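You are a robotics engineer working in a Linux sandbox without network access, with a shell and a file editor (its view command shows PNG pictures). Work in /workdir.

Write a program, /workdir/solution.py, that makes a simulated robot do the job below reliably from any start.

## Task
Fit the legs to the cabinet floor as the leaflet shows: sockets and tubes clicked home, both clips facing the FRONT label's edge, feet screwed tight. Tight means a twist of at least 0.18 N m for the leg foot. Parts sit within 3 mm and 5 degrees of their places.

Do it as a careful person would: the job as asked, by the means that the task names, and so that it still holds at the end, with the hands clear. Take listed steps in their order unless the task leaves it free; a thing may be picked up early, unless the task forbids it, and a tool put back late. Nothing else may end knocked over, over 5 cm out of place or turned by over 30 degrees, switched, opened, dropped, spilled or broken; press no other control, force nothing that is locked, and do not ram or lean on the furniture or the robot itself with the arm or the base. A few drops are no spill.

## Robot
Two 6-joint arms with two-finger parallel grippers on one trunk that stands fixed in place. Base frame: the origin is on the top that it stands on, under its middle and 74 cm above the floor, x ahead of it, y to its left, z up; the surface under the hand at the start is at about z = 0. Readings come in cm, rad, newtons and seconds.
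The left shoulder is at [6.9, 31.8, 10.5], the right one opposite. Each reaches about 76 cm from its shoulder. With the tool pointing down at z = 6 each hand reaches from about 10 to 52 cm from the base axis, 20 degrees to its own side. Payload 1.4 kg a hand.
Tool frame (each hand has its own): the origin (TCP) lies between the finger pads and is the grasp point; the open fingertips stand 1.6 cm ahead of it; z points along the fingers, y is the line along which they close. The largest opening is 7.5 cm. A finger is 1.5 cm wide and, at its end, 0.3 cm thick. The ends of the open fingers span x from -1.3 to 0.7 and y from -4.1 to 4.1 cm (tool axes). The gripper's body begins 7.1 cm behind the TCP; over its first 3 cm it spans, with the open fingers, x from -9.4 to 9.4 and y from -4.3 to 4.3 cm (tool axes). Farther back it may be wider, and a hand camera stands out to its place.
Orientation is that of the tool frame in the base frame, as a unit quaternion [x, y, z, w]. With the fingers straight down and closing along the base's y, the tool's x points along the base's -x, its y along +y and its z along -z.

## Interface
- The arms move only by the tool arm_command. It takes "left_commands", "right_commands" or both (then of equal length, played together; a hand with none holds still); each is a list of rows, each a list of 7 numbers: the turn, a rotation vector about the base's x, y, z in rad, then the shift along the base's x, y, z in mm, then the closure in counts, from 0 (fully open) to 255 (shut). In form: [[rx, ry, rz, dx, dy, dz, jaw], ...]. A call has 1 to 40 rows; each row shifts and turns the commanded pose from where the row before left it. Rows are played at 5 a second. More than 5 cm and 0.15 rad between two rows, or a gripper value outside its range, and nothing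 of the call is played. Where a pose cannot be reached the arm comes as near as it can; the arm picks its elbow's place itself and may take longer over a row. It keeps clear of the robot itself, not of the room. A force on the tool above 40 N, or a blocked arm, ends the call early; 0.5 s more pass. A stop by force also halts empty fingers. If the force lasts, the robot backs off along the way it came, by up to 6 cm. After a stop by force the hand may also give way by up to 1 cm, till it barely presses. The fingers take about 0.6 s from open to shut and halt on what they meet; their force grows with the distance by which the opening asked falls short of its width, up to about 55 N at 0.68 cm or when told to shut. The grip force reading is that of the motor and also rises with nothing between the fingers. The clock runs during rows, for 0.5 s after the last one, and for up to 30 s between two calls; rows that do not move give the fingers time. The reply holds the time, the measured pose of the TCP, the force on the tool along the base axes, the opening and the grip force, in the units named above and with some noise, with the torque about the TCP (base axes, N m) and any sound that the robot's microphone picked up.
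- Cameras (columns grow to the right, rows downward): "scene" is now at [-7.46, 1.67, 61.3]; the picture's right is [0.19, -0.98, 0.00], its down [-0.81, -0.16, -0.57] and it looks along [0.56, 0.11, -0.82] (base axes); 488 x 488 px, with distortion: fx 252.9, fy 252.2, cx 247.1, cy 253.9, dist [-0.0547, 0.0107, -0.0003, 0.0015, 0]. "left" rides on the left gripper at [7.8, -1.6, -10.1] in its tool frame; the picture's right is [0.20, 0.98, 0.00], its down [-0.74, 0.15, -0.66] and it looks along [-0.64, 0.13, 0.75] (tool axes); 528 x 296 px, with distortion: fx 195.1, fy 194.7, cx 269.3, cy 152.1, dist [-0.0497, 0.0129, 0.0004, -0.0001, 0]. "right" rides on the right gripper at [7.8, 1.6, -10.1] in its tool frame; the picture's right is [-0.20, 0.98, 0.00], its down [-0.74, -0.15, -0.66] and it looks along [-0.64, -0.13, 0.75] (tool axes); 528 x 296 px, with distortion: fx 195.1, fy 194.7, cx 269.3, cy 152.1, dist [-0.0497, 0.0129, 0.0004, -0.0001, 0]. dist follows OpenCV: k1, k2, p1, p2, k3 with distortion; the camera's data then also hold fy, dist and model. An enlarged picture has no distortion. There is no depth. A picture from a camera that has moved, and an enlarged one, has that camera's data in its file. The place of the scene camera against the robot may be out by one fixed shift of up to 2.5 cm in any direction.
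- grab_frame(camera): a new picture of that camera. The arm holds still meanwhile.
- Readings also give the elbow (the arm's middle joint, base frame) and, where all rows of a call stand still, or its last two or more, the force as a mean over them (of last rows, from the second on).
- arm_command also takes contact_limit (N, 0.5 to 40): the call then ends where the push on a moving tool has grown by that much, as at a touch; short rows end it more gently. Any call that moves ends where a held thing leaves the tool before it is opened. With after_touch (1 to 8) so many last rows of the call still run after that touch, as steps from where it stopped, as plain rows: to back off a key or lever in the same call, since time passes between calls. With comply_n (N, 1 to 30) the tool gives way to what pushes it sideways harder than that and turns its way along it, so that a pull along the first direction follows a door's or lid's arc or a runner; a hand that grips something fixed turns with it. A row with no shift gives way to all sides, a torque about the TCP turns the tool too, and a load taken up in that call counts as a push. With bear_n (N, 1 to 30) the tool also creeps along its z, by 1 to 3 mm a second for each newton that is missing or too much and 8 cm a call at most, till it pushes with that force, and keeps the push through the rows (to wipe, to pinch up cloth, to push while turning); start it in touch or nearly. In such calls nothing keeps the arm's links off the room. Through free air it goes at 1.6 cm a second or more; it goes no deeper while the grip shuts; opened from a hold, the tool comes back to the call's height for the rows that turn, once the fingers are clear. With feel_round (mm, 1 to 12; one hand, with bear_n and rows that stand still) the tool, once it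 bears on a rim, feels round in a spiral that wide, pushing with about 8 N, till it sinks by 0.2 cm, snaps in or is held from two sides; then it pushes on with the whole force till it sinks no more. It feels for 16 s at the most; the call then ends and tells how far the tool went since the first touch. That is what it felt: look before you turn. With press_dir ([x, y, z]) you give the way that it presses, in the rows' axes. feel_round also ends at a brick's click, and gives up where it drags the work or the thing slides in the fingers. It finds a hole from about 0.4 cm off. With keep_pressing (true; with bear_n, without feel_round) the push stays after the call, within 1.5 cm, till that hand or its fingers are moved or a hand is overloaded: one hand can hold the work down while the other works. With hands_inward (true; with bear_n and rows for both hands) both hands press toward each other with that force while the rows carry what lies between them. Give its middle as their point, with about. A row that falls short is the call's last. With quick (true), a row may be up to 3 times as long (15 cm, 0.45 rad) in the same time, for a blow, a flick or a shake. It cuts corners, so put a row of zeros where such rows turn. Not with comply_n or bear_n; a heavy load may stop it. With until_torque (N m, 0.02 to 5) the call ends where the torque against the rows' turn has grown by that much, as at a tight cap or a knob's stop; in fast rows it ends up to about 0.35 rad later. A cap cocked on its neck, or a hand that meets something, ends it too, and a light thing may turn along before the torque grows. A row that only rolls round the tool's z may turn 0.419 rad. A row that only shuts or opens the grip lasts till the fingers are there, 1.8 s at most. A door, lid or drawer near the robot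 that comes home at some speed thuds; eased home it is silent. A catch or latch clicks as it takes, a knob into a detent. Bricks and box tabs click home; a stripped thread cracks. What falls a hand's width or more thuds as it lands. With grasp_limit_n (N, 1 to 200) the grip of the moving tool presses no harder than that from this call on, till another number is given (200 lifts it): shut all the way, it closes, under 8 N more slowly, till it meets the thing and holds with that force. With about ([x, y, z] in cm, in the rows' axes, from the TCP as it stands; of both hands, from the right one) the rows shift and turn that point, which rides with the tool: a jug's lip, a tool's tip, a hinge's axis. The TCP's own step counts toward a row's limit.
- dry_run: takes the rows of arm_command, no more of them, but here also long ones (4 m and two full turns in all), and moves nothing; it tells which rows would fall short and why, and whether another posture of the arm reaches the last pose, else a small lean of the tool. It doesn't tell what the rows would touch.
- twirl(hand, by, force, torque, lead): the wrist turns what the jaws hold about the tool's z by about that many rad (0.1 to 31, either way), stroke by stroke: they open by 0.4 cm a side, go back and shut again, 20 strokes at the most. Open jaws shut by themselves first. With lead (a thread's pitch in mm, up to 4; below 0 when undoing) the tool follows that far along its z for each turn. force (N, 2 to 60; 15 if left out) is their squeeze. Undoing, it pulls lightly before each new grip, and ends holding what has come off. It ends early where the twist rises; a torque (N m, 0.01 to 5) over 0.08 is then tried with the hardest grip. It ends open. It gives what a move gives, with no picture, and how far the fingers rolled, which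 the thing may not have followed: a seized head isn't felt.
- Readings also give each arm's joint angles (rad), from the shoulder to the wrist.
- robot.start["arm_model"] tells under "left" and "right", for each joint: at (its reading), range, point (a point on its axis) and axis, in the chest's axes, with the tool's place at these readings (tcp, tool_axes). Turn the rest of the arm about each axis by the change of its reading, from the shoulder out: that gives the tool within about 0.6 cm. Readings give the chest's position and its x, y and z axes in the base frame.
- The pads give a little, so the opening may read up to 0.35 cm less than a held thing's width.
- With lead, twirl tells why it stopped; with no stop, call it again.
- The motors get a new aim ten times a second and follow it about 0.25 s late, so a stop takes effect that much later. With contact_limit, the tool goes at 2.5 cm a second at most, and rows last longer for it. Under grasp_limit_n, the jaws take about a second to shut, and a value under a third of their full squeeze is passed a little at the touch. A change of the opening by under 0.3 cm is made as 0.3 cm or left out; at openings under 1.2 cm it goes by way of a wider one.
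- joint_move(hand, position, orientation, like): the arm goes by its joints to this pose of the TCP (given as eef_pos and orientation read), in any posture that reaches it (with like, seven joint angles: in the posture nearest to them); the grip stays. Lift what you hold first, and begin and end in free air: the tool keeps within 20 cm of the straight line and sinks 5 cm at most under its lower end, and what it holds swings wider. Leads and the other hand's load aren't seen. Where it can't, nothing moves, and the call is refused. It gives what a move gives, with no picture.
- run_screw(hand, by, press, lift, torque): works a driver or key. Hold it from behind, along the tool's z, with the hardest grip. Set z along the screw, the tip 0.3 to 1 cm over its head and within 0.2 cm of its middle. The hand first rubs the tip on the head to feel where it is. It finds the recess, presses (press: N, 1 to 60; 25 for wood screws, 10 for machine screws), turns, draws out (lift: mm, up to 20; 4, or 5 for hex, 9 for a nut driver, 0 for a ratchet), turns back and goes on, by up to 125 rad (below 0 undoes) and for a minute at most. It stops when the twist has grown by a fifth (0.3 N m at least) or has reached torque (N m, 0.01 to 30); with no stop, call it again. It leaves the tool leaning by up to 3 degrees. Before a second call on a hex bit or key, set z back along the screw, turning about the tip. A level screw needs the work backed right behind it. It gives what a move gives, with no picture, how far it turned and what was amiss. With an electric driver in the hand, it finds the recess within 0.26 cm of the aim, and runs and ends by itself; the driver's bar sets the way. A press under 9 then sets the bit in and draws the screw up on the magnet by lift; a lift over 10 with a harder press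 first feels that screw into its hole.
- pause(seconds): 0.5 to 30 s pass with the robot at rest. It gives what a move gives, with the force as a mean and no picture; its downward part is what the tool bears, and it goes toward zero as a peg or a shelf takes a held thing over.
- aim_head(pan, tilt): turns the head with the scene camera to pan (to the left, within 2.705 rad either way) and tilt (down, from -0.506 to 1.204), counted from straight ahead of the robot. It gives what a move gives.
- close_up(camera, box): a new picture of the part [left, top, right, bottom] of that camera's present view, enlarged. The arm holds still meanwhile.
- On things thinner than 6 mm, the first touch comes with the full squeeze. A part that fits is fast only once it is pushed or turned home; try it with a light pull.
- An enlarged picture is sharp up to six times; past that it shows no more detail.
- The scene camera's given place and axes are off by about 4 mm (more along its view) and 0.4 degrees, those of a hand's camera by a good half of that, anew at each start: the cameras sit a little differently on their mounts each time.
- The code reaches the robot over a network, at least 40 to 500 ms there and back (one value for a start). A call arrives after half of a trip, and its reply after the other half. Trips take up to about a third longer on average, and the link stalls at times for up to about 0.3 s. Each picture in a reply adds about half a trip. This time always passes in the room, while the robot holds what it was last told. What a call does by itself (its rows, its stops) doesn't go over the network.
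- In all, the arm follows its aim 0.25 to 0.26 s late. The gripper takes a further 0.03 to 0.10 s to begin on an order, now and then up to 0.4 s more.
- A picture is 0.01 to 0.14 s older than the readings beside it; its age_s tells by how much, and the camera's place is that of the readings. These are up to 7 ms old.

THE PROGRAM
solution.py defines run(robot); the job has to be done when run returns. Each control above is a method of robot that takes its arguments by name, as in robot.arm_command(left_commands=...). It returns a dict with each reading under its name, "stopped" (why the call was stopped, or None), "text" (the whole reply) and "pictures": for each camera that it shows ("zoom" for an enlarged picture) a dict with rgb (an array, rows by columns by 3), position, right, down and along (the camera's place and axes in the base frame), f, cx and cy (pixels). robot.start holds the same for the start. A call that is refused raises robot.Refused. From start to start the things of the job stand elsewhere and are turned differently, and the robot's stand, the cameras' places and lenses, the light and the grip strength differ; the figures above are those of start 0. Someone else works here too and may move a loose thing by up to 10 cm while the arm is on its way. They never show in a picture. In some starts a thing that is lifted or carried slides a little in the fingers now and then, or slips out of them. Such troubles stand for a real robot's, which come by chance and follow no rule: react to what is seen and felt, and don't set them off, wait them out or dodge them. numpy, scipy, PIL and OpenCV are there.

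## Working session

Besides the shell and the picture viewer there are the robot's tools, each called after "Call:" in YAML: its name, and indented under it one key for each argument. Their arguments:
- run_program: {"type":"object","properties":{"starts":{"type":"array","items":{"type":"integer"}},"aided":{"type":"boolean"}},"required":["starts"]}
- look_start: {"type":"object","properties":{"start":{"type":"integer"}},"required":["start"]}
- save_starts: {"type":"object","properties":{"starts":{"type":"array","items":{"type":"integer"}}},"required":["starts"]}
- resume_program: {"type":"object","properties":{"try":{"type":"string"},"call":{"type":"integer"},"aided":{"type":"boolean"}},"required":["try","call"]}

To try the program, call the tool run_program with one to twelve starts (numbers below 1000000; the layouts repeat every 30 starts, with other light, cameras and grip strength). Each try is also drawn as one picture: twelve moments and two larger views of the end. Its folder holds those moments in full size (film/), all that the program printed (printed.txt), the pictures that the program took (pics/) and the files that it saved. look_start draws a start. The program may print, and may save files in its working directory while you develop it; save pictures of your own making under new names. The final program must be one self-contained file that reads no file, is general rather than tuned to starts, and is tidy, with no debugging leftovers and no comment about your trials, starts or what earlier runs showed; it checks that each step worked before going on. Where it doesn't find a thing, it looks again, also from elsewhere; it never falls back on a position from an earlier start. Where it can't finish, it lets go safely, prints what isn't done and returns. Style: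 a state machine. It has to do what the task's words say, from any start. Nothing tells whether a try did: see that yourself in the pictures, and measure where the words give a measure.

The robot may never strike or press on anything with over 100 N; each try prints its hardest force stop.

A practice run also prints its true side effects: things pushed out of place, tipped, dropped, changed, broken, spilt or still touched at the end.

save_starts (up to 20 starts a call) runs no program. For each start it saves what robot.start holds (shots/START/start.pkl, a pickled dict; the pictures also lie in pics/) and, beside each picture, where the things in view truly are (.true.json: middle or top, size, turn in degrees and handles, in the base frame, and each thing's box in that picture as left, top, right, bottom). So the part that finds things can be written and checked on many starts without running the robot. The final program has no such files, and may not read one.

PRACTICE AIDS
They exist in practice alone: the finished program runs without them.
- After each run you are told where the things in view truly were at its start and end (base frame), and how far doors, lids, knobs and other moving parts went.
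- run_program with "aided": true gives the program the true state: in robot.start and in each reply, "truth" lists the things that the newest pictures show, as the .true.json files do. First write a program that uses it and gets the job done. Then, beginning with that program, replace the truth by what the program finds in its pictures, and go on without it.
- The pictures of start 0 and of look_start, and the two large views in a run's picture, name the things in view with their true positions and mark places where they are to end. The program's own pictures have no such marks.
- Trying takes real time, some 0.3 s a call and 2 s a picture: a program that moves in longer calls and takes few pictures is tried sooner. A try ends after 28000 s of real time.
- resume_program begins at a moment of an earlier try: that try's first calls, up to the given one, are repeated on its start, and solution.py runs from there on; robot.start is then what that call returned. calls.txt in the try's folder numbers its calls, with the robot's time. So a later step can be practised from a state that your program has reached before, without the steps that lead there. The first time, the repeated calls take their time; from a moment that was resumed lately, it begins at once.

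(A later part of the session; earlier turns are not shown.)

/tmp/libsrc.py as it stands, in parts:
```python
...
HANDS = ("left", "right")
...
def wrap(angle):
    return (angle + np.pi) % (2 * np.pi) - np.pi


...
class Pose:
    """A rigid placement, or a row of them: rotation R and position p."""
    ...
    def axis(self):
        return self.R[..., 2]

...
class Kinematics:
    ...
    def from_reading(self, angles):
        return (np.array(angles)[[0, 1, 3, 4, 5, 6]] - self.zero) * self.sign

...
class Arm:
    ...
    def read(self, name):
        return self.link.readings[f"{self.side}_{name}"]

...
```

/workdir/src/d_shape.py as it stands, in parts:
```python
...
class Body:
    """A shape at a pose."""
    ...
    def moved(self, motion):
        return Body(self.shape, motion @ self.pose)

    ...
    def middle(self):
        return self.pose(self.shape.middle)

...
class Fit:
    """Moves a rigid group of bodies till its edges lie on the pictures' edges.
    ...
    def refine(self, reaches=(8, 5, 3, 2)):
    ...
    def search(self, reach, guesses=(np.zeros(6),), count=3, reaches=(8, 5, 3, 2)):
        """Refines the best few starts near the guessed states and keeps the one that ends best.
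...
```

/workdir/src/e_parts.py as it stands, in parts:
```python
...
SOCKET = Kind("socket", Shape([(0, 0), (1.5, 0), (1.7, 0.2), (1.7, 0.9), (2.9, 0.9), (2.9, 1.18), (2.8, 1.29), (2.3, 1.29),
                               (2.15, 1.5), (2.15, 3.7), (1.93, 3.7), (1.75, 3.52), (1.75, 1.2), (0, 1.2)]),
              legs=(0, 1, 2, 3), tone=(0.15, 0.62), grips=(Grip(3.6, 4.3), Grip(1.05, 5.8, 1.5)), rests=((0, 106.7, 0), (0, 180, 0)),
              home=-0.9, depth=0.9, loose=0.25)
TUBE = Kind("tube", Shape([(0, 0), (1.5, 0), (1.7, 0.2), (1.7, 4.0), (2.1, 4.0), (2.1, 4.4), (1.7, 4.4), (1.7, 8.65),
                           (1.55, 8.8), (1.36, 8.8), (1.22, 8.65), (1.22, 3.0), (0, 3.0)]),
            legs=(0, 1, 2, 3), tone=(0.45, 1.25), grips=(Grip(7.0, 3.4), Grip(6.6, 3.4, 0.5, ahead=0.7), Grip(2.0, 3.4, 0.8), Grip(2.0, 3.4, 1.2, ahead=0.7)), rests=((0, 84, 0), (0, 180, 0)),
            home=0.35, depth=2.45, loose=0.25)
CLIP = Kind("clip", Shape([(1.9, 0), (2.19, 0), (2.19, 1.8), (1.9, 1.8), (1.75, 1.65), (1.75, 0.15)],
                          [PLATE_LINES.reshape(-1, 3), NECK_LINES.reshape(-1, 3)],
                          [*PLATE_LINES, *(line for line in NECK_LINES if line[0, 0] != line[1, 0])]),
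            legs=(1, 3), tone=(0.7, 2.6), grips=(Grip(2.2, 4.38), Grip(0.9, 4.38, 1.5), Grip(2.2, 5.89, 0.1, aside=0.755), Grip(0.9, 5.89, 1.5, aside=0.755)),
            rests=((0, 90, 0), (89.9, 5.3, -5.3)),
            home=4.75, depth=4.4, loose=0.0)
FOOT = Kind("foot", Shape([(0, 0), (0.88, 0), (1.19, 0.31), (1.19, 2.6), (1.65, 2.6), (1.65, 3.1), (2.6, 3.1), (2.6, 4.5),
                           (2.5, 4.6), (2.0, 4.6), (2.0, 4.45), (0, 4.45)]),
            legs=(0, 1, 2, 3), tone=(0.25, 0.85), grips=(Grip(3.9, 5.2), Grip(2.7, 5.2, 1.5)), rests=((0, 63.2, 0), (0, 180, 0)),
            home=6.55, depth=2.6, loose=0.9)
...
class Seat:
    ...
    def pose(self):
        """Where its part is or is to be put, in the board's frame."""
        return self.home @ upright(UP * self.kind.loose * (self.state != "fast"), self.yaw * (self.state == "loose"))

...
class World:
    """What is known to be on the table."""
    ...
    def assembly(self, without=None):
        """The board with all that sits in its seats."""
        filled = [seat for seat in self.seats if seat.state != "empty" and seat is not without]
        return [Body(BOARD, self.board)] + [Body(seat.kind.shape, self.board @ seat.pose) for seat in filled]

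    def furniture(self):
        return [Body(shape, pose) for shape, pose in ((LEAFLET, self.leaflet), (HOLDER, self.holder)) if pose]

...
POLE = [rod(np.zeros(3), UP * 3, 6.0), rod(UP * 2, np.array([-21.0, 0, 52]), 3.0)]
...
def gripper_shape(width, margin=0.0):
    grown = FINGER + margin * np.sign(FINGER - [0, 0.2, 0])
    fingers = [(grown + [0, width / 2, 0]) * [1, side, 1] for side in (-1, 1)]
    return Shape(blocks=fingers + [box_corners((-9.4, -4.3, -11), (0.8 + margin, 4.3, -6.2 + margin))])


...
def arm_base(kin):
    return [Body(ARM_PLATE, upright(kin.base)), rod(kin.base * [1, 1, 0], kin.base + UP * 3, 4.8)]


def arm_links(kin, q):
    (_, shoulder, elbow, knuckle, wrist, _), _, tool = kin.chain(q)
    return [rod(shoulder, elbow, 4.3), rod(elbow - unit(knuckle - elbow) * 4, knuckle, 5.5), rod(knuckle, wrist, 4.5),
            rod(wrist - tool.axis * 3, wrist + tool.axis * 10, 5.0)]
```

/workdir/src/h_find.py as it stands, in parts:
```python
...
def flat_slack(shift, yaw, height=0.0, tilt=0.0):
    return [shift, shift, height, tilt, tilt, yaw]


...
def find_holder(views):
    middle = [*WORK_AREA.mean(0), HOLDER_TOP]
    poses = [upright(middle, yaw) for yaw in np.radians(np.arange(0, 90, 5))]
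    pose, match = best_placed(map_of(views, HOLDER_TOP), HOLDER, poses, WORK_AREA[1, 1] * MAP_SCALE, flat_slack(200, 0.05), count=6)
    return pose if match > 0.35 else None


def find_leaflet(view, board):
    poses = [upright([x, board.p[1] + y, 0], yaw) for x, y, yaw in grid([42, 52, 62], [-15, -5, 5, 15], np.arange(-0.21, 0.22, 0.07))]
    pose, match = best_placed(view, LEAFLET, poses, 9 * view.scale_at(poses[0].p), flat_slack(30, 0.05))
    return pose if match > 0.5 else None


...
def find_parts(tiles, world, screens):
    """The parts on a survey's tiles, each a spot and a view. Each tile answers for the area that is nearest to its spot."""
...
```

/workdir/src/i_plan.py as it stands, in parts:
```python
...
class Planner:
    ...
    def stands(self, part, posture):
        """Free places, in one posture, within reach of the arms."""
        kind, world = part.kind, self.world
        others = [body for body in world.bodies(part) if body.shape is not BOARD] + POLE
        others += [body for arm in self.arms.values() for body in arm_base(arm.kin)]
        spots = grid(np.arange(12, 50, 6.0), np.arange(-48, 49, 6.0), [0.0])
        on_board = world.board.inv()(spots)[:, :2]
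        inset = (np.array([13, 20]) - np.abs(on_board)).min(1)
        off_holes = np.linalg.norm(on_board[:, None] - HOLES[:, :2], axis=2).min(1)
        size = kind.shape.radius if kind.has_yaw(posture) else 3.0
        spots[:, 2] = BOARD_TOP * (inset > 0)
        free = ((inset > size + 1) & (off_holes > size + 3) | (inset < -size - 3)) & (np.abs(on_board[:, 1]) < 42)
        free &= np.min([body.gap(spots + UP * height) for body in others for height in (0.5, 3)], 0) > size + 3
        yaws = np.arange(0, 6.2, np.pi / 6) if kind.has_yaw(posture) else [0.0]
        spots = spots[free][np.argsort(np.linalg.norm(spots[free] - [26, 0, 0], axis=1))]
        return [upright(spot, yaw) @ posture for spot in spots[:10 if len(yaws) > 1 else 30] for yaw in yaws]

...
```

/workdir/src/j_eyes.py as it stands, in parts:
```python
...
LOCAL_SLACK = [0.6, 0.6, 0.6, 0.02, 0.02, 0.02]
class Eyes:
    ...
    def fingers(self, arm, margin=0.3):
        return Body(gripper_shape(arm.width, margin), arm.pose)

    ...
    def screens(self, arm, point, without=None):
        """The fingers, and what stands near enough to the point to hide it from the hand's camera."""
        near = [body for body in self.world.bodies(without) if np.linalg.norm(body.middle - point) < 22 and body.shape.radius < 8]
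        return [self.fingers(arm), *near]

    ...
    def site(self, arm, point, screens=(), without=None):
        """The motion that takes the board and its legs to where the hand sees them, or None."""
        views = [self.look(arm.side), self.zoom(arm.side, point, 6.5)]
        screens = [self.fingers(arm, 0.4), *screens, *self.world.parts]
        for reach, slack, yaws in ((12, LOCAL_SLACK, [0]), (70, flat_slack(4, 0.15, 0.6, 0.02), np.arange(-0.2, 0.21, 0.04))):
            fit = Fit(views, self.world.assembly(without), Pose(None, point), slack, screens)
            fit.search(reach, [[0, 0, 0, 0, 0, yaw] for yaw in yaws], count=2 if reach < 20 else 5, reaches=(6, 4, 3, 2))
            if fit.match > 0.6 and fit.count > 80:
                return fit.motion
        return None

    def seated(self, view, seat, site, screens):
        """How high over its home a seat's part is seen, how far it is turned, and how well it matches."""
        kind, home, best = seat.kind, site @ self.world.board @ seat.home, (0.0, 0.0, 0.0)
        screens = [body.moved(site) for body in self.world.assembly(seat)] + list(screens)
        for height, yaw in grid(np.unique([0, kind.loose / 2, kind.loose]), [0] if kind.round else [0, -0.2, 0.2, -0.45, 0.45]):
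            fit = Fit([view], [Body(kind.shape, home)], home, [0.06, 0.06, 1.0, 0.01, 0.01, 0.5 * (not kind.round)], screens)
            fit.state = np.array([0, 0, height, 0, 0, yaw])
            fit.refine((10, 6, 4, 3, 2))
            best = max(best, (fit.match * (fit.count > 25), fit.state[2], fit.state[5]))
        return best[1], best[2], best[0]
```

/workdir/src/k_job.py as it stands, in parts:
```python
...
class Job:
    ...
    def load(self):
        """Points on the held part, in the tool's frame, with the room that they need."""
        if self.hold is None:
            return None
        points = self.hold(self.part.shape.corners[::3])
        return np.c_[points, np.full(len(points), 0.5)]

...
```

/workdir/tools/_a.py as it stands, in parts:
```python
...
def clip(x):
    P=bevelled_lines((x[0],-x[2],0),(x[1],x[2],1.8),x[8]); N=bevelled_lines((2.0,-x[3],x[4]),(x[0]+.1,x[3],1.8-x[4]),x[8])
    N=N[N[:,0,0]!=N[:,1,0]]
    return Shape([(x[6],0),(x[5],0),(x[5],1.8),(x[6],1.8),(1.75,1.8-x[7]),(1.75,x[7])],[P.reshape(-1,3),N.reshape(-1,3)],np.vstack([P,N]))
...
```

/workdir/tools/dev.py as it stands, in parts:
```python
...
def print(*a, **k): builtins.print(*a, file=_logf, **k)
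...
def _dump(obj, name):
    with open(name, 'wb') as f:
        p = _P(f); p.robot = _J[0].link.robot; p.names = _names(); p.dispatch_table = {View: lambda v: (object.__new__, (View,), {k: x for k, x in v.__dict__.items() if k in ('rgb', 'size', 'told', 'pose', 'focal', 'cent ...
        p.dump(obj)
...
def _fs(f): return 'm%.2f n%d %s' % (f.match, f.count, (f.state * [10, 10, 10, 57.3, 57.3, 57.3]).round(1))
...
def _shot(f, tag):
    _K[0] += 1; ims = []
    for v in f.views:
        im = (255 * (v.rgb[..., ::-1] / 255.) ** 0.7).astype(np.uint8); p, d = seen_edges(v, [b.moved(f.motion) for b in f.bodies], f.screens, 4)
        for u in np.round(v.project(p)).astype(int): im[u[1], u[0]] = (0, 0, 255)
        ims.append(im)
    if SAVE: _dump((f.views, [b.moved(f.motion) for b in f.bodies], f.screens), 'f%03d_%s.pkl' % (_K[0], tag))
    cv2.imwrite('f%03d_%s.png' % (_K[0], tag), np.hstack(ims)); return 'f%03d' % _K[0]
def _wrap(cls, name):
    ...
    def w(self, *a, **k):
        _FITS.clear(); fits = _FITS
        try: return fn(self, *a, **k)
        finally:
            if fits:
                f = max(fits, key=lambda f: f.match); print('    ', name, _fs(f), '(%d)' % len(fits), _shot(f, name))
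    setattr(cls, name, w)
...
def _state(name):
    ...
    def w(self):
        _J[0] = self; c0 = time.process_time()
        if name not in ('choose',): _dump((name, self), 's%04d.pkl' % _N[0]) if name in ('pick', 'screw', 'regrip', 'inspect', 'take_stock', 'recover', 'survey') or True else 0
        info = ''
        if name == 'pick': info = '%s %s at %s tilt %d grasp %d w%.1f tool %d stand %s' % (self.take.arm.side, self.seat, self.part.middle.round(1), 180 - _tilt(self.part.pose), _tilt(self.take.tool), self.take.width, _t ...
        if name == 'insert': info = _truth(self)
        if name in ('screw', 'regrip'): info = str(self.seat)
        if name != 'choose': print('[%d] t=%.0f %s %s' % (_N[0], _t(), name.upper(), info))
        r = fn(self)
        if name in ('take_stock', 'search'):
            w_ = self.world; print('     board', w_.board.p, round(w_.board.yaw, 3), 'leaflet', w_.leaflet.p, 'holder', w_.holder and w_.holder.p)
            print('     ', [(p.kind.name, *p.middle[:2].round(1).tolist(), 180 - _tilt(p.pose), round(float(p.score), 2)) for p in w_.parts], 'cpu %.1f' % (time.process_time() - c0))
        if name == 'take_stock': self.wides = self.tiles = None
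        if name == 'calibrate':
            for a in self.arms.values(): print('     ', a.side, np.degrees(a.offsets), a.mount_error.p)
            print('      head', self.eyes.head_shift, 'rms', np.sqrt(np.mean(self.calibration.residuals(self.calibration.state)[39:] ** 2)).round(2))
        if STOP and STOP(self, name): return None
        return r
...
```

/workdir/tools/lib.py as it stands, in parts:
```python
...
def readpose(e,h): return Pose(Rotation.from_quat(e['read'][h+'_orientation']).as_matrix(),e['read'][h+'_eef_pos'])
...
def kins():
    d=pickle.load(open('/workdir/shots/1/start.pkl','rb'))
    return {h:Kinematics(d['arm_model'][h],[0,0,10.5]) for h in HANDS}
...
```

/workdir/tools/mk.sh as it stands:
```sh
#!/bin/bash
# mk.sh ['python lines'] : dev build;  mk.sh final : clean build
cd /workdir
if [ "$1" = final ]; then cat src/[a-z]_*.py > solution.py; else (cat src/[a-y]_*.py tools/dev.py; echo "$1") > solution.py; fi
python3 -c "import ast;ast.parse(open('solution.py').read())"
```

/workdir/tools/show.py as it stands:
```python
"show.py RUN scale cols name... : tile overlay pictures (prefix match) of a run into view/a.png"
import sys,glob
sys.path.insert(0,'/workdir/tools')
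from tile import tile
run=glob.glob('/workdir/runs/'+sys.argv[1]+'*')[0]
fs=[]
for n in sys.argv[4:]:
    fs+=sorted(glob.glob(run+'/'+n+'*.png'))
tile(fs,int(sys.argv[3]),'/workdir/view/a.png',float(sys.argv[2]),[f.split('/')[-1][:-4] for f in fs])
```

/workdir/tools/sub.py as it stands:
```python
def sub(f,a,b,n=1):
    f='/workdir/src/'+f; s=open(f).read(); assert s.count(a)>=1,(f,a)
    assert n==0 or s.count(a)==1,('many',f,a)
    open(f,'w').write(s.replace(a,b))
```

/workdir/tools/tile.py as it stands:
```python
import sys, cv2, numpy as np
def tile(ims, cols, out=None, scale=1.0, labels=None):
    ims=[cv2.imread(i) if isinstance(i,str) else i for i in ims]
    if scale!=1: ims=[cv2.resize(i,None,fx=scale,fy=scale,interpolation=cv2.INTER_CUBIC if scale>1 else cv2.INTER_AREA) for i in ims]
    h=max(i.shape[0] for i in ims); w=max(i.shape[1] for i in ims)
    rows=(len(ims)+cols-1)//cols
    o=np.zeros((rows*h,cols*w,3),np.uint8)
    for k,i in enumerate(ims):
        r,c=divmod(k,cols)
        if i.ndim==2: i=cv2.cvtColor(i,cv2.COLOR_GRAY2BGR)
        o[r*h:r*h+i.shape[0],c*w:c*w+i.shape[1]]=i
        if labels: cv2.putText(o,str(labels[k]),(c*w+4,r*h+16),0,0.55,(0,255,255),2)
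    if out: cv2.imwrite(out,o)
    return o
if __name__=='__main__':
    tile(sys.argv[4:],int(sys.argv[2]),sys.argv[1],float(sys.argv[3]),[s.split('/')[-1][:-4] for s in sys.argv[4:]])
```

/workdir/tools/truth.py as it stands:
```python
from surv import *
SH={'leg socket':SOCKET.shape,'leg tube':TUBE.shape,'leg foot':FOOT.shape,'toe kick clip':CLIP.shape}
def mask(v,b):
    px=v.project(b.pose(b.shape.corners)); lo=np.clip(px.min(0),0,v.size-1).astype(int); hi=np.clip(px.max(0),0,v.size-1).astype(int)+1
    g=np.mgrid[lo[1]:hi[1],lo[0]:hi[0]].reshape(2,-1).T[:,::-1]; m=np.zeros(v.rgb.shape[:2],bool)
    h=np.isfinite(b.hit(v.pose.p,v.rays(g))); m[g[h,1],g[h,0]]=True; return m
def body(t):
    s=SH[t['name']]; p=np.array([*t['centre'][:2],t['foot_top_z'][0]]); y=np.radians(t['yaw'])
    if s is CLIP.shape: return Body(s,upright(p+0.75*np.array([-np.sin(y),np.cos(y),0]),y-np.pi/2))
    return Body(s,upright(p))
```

```bash
cd /workdir/tools; cat > tfind.py <<'E'
from truth import *
K=kins(); NM={'leg socket':SOCKET,'leg tube':TUBE,'leg foot':FOOT,'toe kick clip':CLIP}
def judge(parts,T):
    out=[]
    for p in parts:
        t=min([t for t in T if t['name'] in NM],key=lambda t:np.linalg.norm(p.middle-t['centre'])); d=np.linalg.norm(p.middle-t['centre']); tilt=np.degrees(np.arccos(np.clip(p.pose.axis[2],-1,1)))
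        ok=NM[t['name']] is p.kind and d<1.6 and abs(tilt-t['tilt'])<10
        if ok and p.kind is CLIP: ok=abs(wrap(p.pose.yaw-np.radians(t['yaw']-90)))<.15
        if ok: t['seen']=max(t.get('seen',0),p.score)
        out.append('%s%s %.2f/%.1f'%('' if ok else '**',p.kind.name[0],p.score,d)+('' if ok else ' %s tilt %d'%(p.middle.round(),tilt)))
    return ', '.join(out)+' missed '+str([(t['name'],t['centre'],t['tilt']) for t in T if t['name'] in NM and 'seen' not in t])
if __name__=='__main__':
  for s in [int(a) for a in sys.argv[1:]] or (0,2,3,10,12,15,17,18):
    V,T,board,f=load(s); W=World(); t0=time.time()
    wides=[v for t,v,e in V if t=='wide']; W.board=board
    W.holder=find_holder(wides); W.leaflet=find_leaflet(V[1][1],board); e=V[-1][2]
    robot=POLE[:2]+[b for h in HANDS for b in arm_base(K[h])+arm_links(K[h],K[h].from_reading(e['read'][h+'_joint angles']))]+[Body(gripper_shape(7.5,.5),readpose(e,h)) for h in HANDS]
    spots=[np.array([x,board.p[1]+dy,2]) for dy in (-20,20,-56,56) for x in (14,48)]
    t0=time.time(); parts=find_parts(list(zip(spots,[v for t,v,e in V if t=='tile'])),W,W.assembly()+W.furniture()+robot)
    print(s,'%.0fs'%(time.time()-t0),judge(parts,T),flush=True)
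E
python3 tfind.py; cd ..; tools/mk.sh "RESUME='027_start1/s0310.pkl';AS='choose';SAVE=1;STOP=lambda j,n: j.setbacks>2"
```

```text
0 24s c 0.86/0.0, c 0.84/0.0, t 0.80/0.1, t 0.78/0.1, t 0.75/0.1, t 0.74/0.2, s 0.71/0.1, f 0.69/0.1, f 0.67/0.2, f 0.67/0.1, f 0.66/0.1, s 0.66/0.1, s 0.61/0.1 missed [('leg socket', [27.1, 64.6, 1.9], 0)]
2 26s c 0.83/0.2, t 0.80/0.2, t 0.79/0.1, t 0.78/0.1, c 0.74/0.2, s 0.70/0.2, t 0.70/0.1, s 0.69/0.2, s 0.68/0.2, s 0.66/0.1, f 0.66/0.1, f 0.63/0.1 missed [('leg foot', [23.1, -70.6, 2.3], 0), ('leg foot', [52.1, -70.6, 2.3], 0)]
3 28s c 0.81/0.3, c 0.80/0.3, t 0.80/0.3, t 0.76/0.3, t 0.71/0.2, s 0.70/0.4, s 0.69/0.3, s 0.68/0.3, t 0.67/0.3, s 0.66/0.3, f 0.66/0.4, f 0.60/0.4, f 0.54/0.9 missed [('leg foot', [22.6, -63.9, 2.3], 0)]
10 24s c 0.85/0.0, c 0.84/0.0, t 0.79/0.1, t 0.78/0.1, t 0.75/0.1, s 0.72/0.1, s 0.72/0.1, f 0.72/0.1, s 0.71/0.1, s 0.71/0.1, f 0.69/0.0, t 0.68/0.0, f 0.66/0.1 missed [('leg foot', [15.6, -54.4, 2.3], 0)]
12 21s c 0.84/0.1, c 0.81/0.1, t 0.79/0.2, t 0.78/0.2, t 0.77/0.2, f 0.73/0.1, t 0.73/0.2, f 0.65/0.1, f 0.65/0.5, f 0.65/0.2, s 0.60/0.2, s 0.56/0.2 missed [('leg socket', [16.3, 51.6, 1.9], 0), ('leg socket', [22.6, 60.2, 1.9], 0)]
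15 28s c 0.82/0.3, c 0.79/0.8, t 0.76/0.3, t 0.74/0.3, t 0.72/0.4, s 0.72/0.3, s 0.70/0.3, s 0.70/0.4, t 0.68/0.3, s 0.68/0.3, f 0.63/0.4, f 0.59/0.3 missed [('leg foot', [27.4, -71.5, 2.3], 0), ('leg foot', [40.5, -67.7, 2.3], 0)]
17 34s c 0.82/0.2, c 0.80/0.2, t 0.78/0.1, t 0.77/0.2, s 0.70/0.3, t 0.70/0.2, s 0.68/0.4, s 0.67/0.3, t 0.66/0.2, s 0.65/0.3, f 0.64/0.3 missed [('leg foot', [15.2, -59.7, 2.3], 0), ('leg foot', [22.0, -71.2, 2.3], 0), ('leg foot', [39.8, -72.5, 2.3], 0)]
18 25s c 0.81/0.1, t 0.80/0.1, t 0.77/0.1, c 0.77/0.2, s 0.72/0.2, s 0.70/0.2, s 0.69/0.2, s 0.68/0.2, t 0.68/0.0, t 0.67/0.1, f 0.64/0.3, f 0.60/0.1, f 0.59/0.4 missed [('leg foot', [28.1, -72.5, 2.3], 0)]
```

Call:
resume_program:
  try: "027_start1"
  call: 310
  aided: true

```text
start 1: the program ran to its end; ended at 715 s after 109 calls; force stops 0; side effects: none; picture: runs/028_start1/film.png
truly, at the start (base frame, cm): cabinet floor middle [32.0, -19.0, 1.1], turned -90.0 degrees; toe kick clip middle [42.4, 10.3, 0.9], turned 61.0 degrees; toe kick clip middle [53.5, 19.7, 0.9], turned -142.0 degrees; leg socket middle [15.9, 11.9, 1.9], turned 129.0 degrees; leg tube middle [24.1, -47.1, 4.4], turned -77.0 degrees; leg foot middle [18.2, -64.0, 2.3], turned 167.0 degrees; leg socket middle [19.9, 23.3, 1.9], turned -104.0 degrees; leg tube middle [32.4, -45.6, 4.4], turned -110.0 degrees; leg foot middle [38.6, -73.5, 2.3], turned 11.0 degrees; leg socket middle [27.1, 9.1, 1.9], turned -85.0 degrees; leg tube middle [39.5, -47.2, 4.4], turned -90.0 degrees; leg foot middle [57.5, -56.6, 2.3], turned -163.0 degrees; leg socket middle [30.2, 21.9, 1.9], turned -117.0 degrees; leg tube middle [51.8, -45.4, 4.4], turned -80.0 degrees; leg foot middle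 [8.7, -44.2, 2.3], turned -53.0 degrees; foot holder middle [34.5, -58.5, 1.1], turned -90.0 degrees
truly, at the end (base frame, cm): cabinet floor middle [32.0, -19.0, 1.1], turned -90.0 degrees; toe kick clip middle [23.7, -33.5, 7.7], turned -90.0 degrees; toe kick clip middle [23.7, -4.5, 7.7], turned -90.0 degrees; leg foot middle [18.2, -64.0, 2.3], turned 167.0 degrees; leg socket middle [24.5, -4.5, 3.0], turned -133.0 degrees; leg tube middle [24.5, -4.5, 6.8], turned -20.0 degrees; leg foot middle [38.6, -73.5, 2.3], turned 11.0 degrees; leg socket middle [24.5, -33.5, 3.0], turned 170.0 degrees; leg tube middle [40.0, -4.5, 6.8], turned -30.0 degrees; leg foot middle [40.0, -4.5, 11.8], turned -104.0 degrees; leg socket middle [40.0, -4.5, 3.0], turned -102.0 degrees; leg tube middle [24.5, -33.5, 6.8], turned -43.0 degrees; leg foot middle [8.7, -44.2, 2.3], turned -53.0 degrees; leg leaflet middle [59.0, -19.9, 13.3], turned -87.0 degrees; mailer leaflet middle [81.6, -4.5, 13.3], turned 90.0 degrees
t=715 setbacks 3 fast 10
```

```bash
cd /workdir; cat runs/028*/log.txt
```

```text
[310] t=501 PICK right the front right clip at [41.8  9.9  0.9] tilt 0 grasp 28 w5.9 tool 28 stand None
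     part m0.81 n396 [ 0.1  4.3  5.5  0.1 -0.1 18.5] (1) f001
[313] t=512 PICK left the front right clip at [41.8 10.3  1.4] tilt 0 grasp 0 w4.4 tool 0 stand [12. 12.  0.]
     part m0.86 n385 [-3.1 -1.  -4.8  0.3  0.3 -0. ] (1) f002
     settle [ 0.1  0.7 -0.8  0.1 -0.2  0.4]
     settle [-0.  -0.2 -0.4 -0.2  0.1 -0. ]
     grip F[3.6, -1.2, 5.1] M[0.09, 0.06, 0.09] w4.23
[321] t=537 CARRY 
[322] t=540 SET_DOWN 
     held m0.75 n358 [-1.1  0.5 -1.  -0.3 -0.2  0.5] (1) f003
     site m0.98 n12 [-0.1  1.1 -0.  -0.  -0.  -0.3] (2) f004
     exert (0.0,) [ 0.7  0.8  0.1  0.1 -0.1  0.1] F[-0.3, 1.0, -0.2] M[0.02, 0.01, 0.06] w4.23
[332] t=556 PICK right the front right clip at [12.4 11.3  0.9] tilt 0 grasp 0 w4.4 tool 0 stand None
     part m0.78 n385 [-4.6  1.4  2.9  0.3  0.3 -0.3] (1) f005
     settle [ 0.8  2.   1.9  0.7 -0.1 -0. ]
      ~ 338 572.4 arm_command None right hand out of reach, approached as far as the arm can: row 1 (row 1: the arm would meet the robot's body; short by 0.3 cm and 0.0 rad)
     settle [0.3 0.3 1.6 0.2 0.1 0. ]
     grip F[0.6, -3.3, 3.7] M[0.09, 0.06, -0.07] w4.1
[340] t=576 CARRY 
[341] t=582 ALIGN 
     held m0.73 n451 [ 0.9  0.1  0.9 -0.2  0.4  0.6] (1) f006
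     site m0.74 n842 [ 0.5 -1.6 -0.5 -0.2  0.4 -0.1] (1) f007
[345] t=586 INSERT true off [ 1.  3. 65.] thought [ 2.   2.1 56. ] yaw -90.0
     enter True [ 0.2  0.3 33.8  0.2 -0.1 -0.1] F[0.9, -0.9, 2.8] M[-0.03, 0.04, -0.1] w4.1
     bear (2.0,) [-1.1  0.8  1.6  0.2  0.5  0.4] F[3.5, -0.4, 9.1] M[0.1, -0.01, -0.05] w4.1
[351] t=595 SET_CLIP 
     bear (6.0,) [-1.   0.3  0.9 -0.1 -0.1 -0.1] F[3.0, -0.7, 8.5] M[0.2, 0.24, 0.13] w4.1
     exert (0.0,) [-0.2  1.1  0.4  0.1  0.1  0.2] F[-0.7, -1.6, -1.2] M[0.06, 0.01, 0.05] w4.1
     site m0.62 n1217 [ 0.6 -1.   0.3 -0.1  0.3  0. ] (1) f008
     seated m0.73 n336 [ 0.6  0.1 -0.1 -0.2 -0.1 -0.2] (5) f009
[358] t=602 PICK right the back left foot at [ 56.  -56.6   2.3] tilt 0 grasp 36 w5.2 tool 36 stand None
     part m0.68 n297 [ 4.1 -6.4  4.4 -0.3 -0.1  0. ] (1) f010
     settle [-0.9  0.4 -0.4 -0.   0.   0.1]
     settle [ 1.3  2.6 -3.8  0.2  0.3  0.2]
     grip F[10.0, -5.4, 1.7] M[0.04, 0.07, -0.09] w5.24
[367] t=621 CARRY 
[368] t=626 ALIGN 
     held m0.66 n373 [-3.   0.  -3.3  0.1 -0.8 -0. ] (1) f011
     site m0.77 n484 [ 2.2  2.2  2.5 -0.   0.2 -0.2] (1) f012
[372] t=630 INSERT true off [-3. -3. 56.] thought [-0.2 -0.1 34.8] yaw -104.0
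     enter True [-0.3 -0.2 14.8 -0.3  0.4 -0.1] F[-1.1, -0.7, 2.4] M[-0.01, 0.1, -0.03] w5.24
     bear (2.0,) [-1.4  0.6  2.1  0.   0.2  0.1] F[4.4, 2.1, 5.4] M[-0.09, 0.17, -0.08] w5.24
     exert (0.0,) [ 0.2 -0.3  0.  -0.1 -0.1 -0.1] F[0.6, -1.4, -0.9] M[-0.01, -0.03, 0.01] w5.24
[381] t=644 SCREW the back left foot
     site m0.60 n1508 [-3.   2.4  3.   0.5 -0.1 -0. ] (2) f013
Setback: the right hand does not see the board where it was
[384] t=648 RECOVER 
[386] t=656 SURVEY 
[412] t=686 TAKE_STOCK 
     board [ 30.98 -19.01   2.  ] -0.006 leaflet [ 48.78 -20.54   0.  ] holder [ 33.34 -58.35   2.2 ]
      [('foot', 37.2, -73.3, 0, 0.63), ('foot', 16.9, -63.7, 0, 0.63)] cpu 11.4
[412] t=686 SCREW the back left foot
     site m0.59 n1502 [-4.9  3.8  2.3  0.3  0.1  0.2] (2) f014
Setback: the right hand does not see the board where it was
[417] t=707 RECOVER 
END t=715 setbacks 3 cpu 33
```

```bash
cd /workdir; python3 tools/show.py 028 1.5 1 f008 f013 f014
```

```text
(no output)
```

View /workdir/view/a.png

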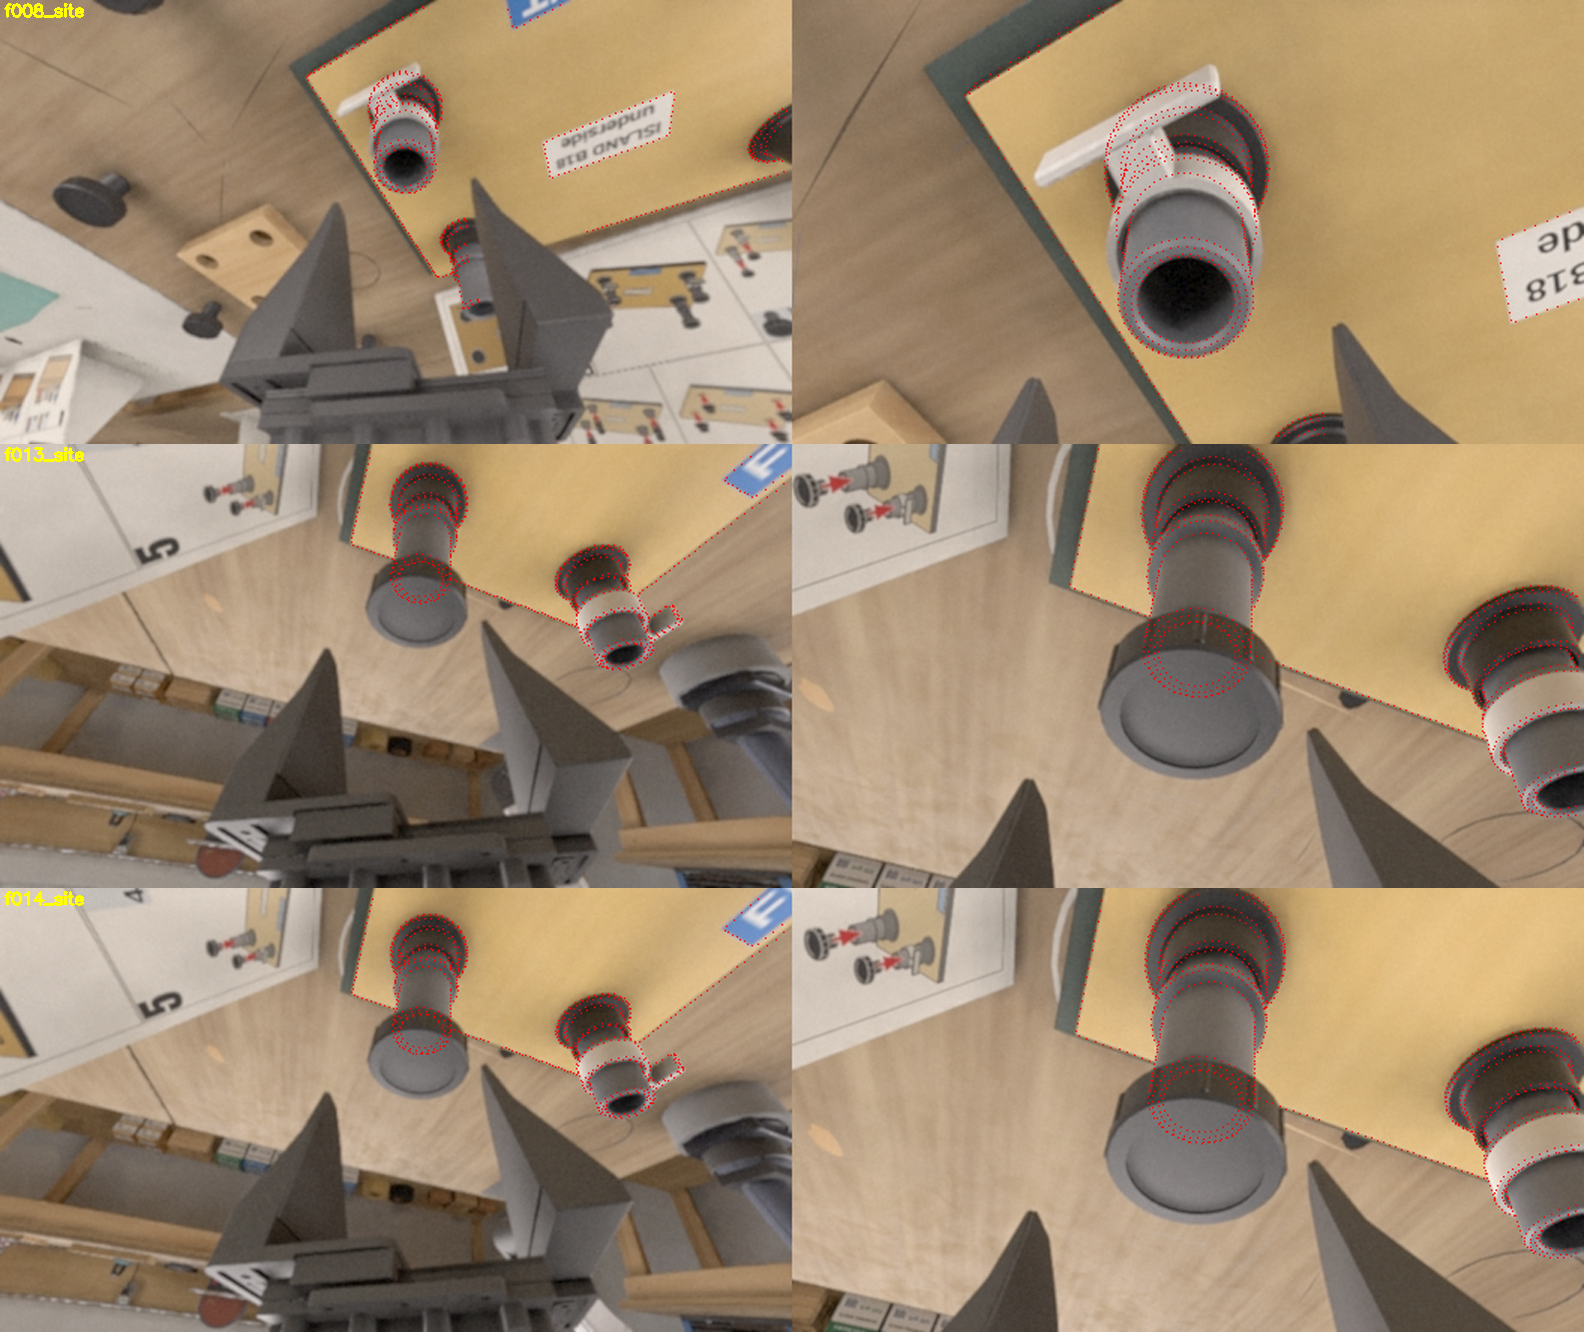

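```bash
cd /workdir/tools; python3 - <<'E'
from sub import sub
s=open('../src/j_eyes.py').read()
a=s.index('        screens = [self.fingers(arm, 0.4), *screens, *self.world.parts]'); b=s.index('    def seated(')
s=s[:a]+'''        screens, bodies = [self.fingers(arm, 0.4), *screens, *self.world.parts], self.world.assembly(without)
        if without:
            screens.append(Body(without.kind.shape, self.world.board @ without.pose))
        for reach, slack, yaws in ((12, LOCAL_SLACK, [0]), (70, flat_slack(4, 0.15, 0.6, 0.02), np.arange(-0.2, 0.21, 0.04))):
            fit = Fit(views, bodies, Pose(None, point), slack, screens)
            fit.search(reach, [[0, 0, 0, 0, 0, yaw] for yaw in yaws], count=2 if reach < 20 else 5, reaches=(6, 4, 3, 2))
            board, *legs = [body.moved(fit.motion) for body in bodies]
            outline = Fit(views, [board], board.pose, np.zeros(6), screens + legs).refine((3,))
            if fit.count > 60 and fit.match > 0.48 and (outline.match > 0.62 or outline.count < 25):
                return fit.motion
        return None

'''+s[b:]
open('../src/j_eyes.py','w').write(s)
sub('i_plan.py','''& (np.abs(on_board[:, 1]) < 42)
''','''& (np.abs(on_board[:, 1]) < 42)
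        free &= np.linalg.norm(spots, axis=1) > 18
''')
s=open('dev.py').read()
s=s.replace("""        if name not in ('choose',): _dump((name, self), 's%04d.pkl' % _N[0]) if name in ('pick', 'screw', 'regrip', 'inspect', 'take_stock', 'recover', 'survey') or True else 0
""","""        if name not in ('choose',): _dump((name, self), ('stock%04d.pkl' if name == 'take_stock' else 's%04d.pkl') % _N[0])
""")
s=s.replace("""f = max(fits, key=lambda f: f.match); print('    ', name, _fs(f), '(%d)' % len(fits), _shot(f, name))""","""g = [f for f in fits if f.slack.max() < 1e-4]; fits = [f for f in fits if f not in g]
                f = max(fits, key=lambda f: f.match); print('    ', name, _fs(f), '(%d)' % len(fits), _shot(f, name), *['o%.2f/%d' % (x.match, x.count) for x in g])""")
open('dev.py','w').write(s)
E
cd ..; ls runs/028*/pics | tail -40 | grep png | tr '\n' ' '; tools/mk.sh "RESUME='028_start1/s0381.pkl';AS='choose';SAVE=1;STOP=lambda j,n: j.setbacks>2"
```

```text
424_right.png 425_zoom.png 437_right.png 438_zoom.png 450_scene.png 451_zoom.png 453_scene.png 454_zoom.png 455_zoom.png 457_scene.png 458_zoom.png 459_zoom.png 461_scene.png 462_zoom.png 463_zoom.png 465_scene.png 466_zoom.png 467_zoom.png 471_right.png 472_zoom.png 
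```

Call:
resume_program:
  try: "028_start1"
  call: 381
  aided: true

```text
start 1: the program ran to its end; ended at 1083 s after 181 calls; force stops 0; side effects: none; picture: runs/029_start1/film.png
truly, at the start (base frame, cm): cabinet floor middle [32.0, -19.0, 1.1], turned -90.0 degrees; toe kick clip middle [42.4, 10.3, 0.9], turned 61.0 degrees; toe kick clip middle [53.5, 19.7, 0.9], turned -142.0 degrees; leg socket middle [15.9, 11.9, 1.9], turned 129.0 degrees; leg tube middle [24.1, -47.1, 4.4], turned -77.0 degrees; leg foot middle [18.2, -64.0, 2.3], turned 167.0 degrees; leg socket middle [19.9, 23.3, 1.9], turned -104.0 degrees; leg tube middle [32.4, -45.6, 4.4], turned -110.0 degrees; leg foot middle [38.6, -73.5, 2.3], turned 11.0 degrees; leg socket middle [27.1, 9.1, 1.9], turned -85.0 degrees; leg tube middle [39.5, -47.2, 4.4], turned -90.0 degrees; leg foot middle [57.5, -56.6, 2.3], turned -163.0 degrees; leg socket middle [30.2, 21.9, 1.9], turned -117.0 degrees; leg tube middle [51.8, -45.4, 4.4], turned -80.0 degrees; leg foot middle [8.7, -44.2, 2.3], turned -53.0 degrees; foot holder middle [34.5, -58.5, 1.1], turned -90.0 degrees
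truly, at the end (base frame, cm): cabinet floor middle [32.0, -19.0, 1.1], turned -90.0 degrees; toe kick clip middle [23.7, -33.5, 7.7], turned -90.0 degrees; toe kick clip middle [23.7, -4.5, 7.7], turned -90.0 degrees; leg socket middle [40.0, -33.5, 3.0], turned 39.0 degrees; leg tube middle [40.0, -33.5, 6.8], turned -33.0 degrees; leg foot middle [40.0, -33.5, 11.8], turned -146.0 degrees; leg socket middle [24.5, -4.5, 3.0], turned -133.0 degrees; leg tube middle [24.5, -4.5, 6.8], turned -20.0 degrees; leg foot middle [24.5, -4.5, 10.9], turned 115.0 degrees; leg socket middle [24.5, -33.5, 3.0], turned 170.0 degrees; leg tube middle [40.0, -4.5, 6.8], turned -30.0 degrees; leg foot middle [40.0, -4.5, 10.9], turned -98.0 degrees; leg socket middle [40.0, -4.5, 3.0], turned -102.0 degrees; leg tube middle [24.5, -33.5, 6.8], turned -43.0 degrees; leg foot middle [8.7, -44.2, 2.3], turned -53.0 degrees; leg leaflet middle [59.0, -19.9, 13.3], turned -87.0 degrees
t=1082 setbacks 3 fast 12
```

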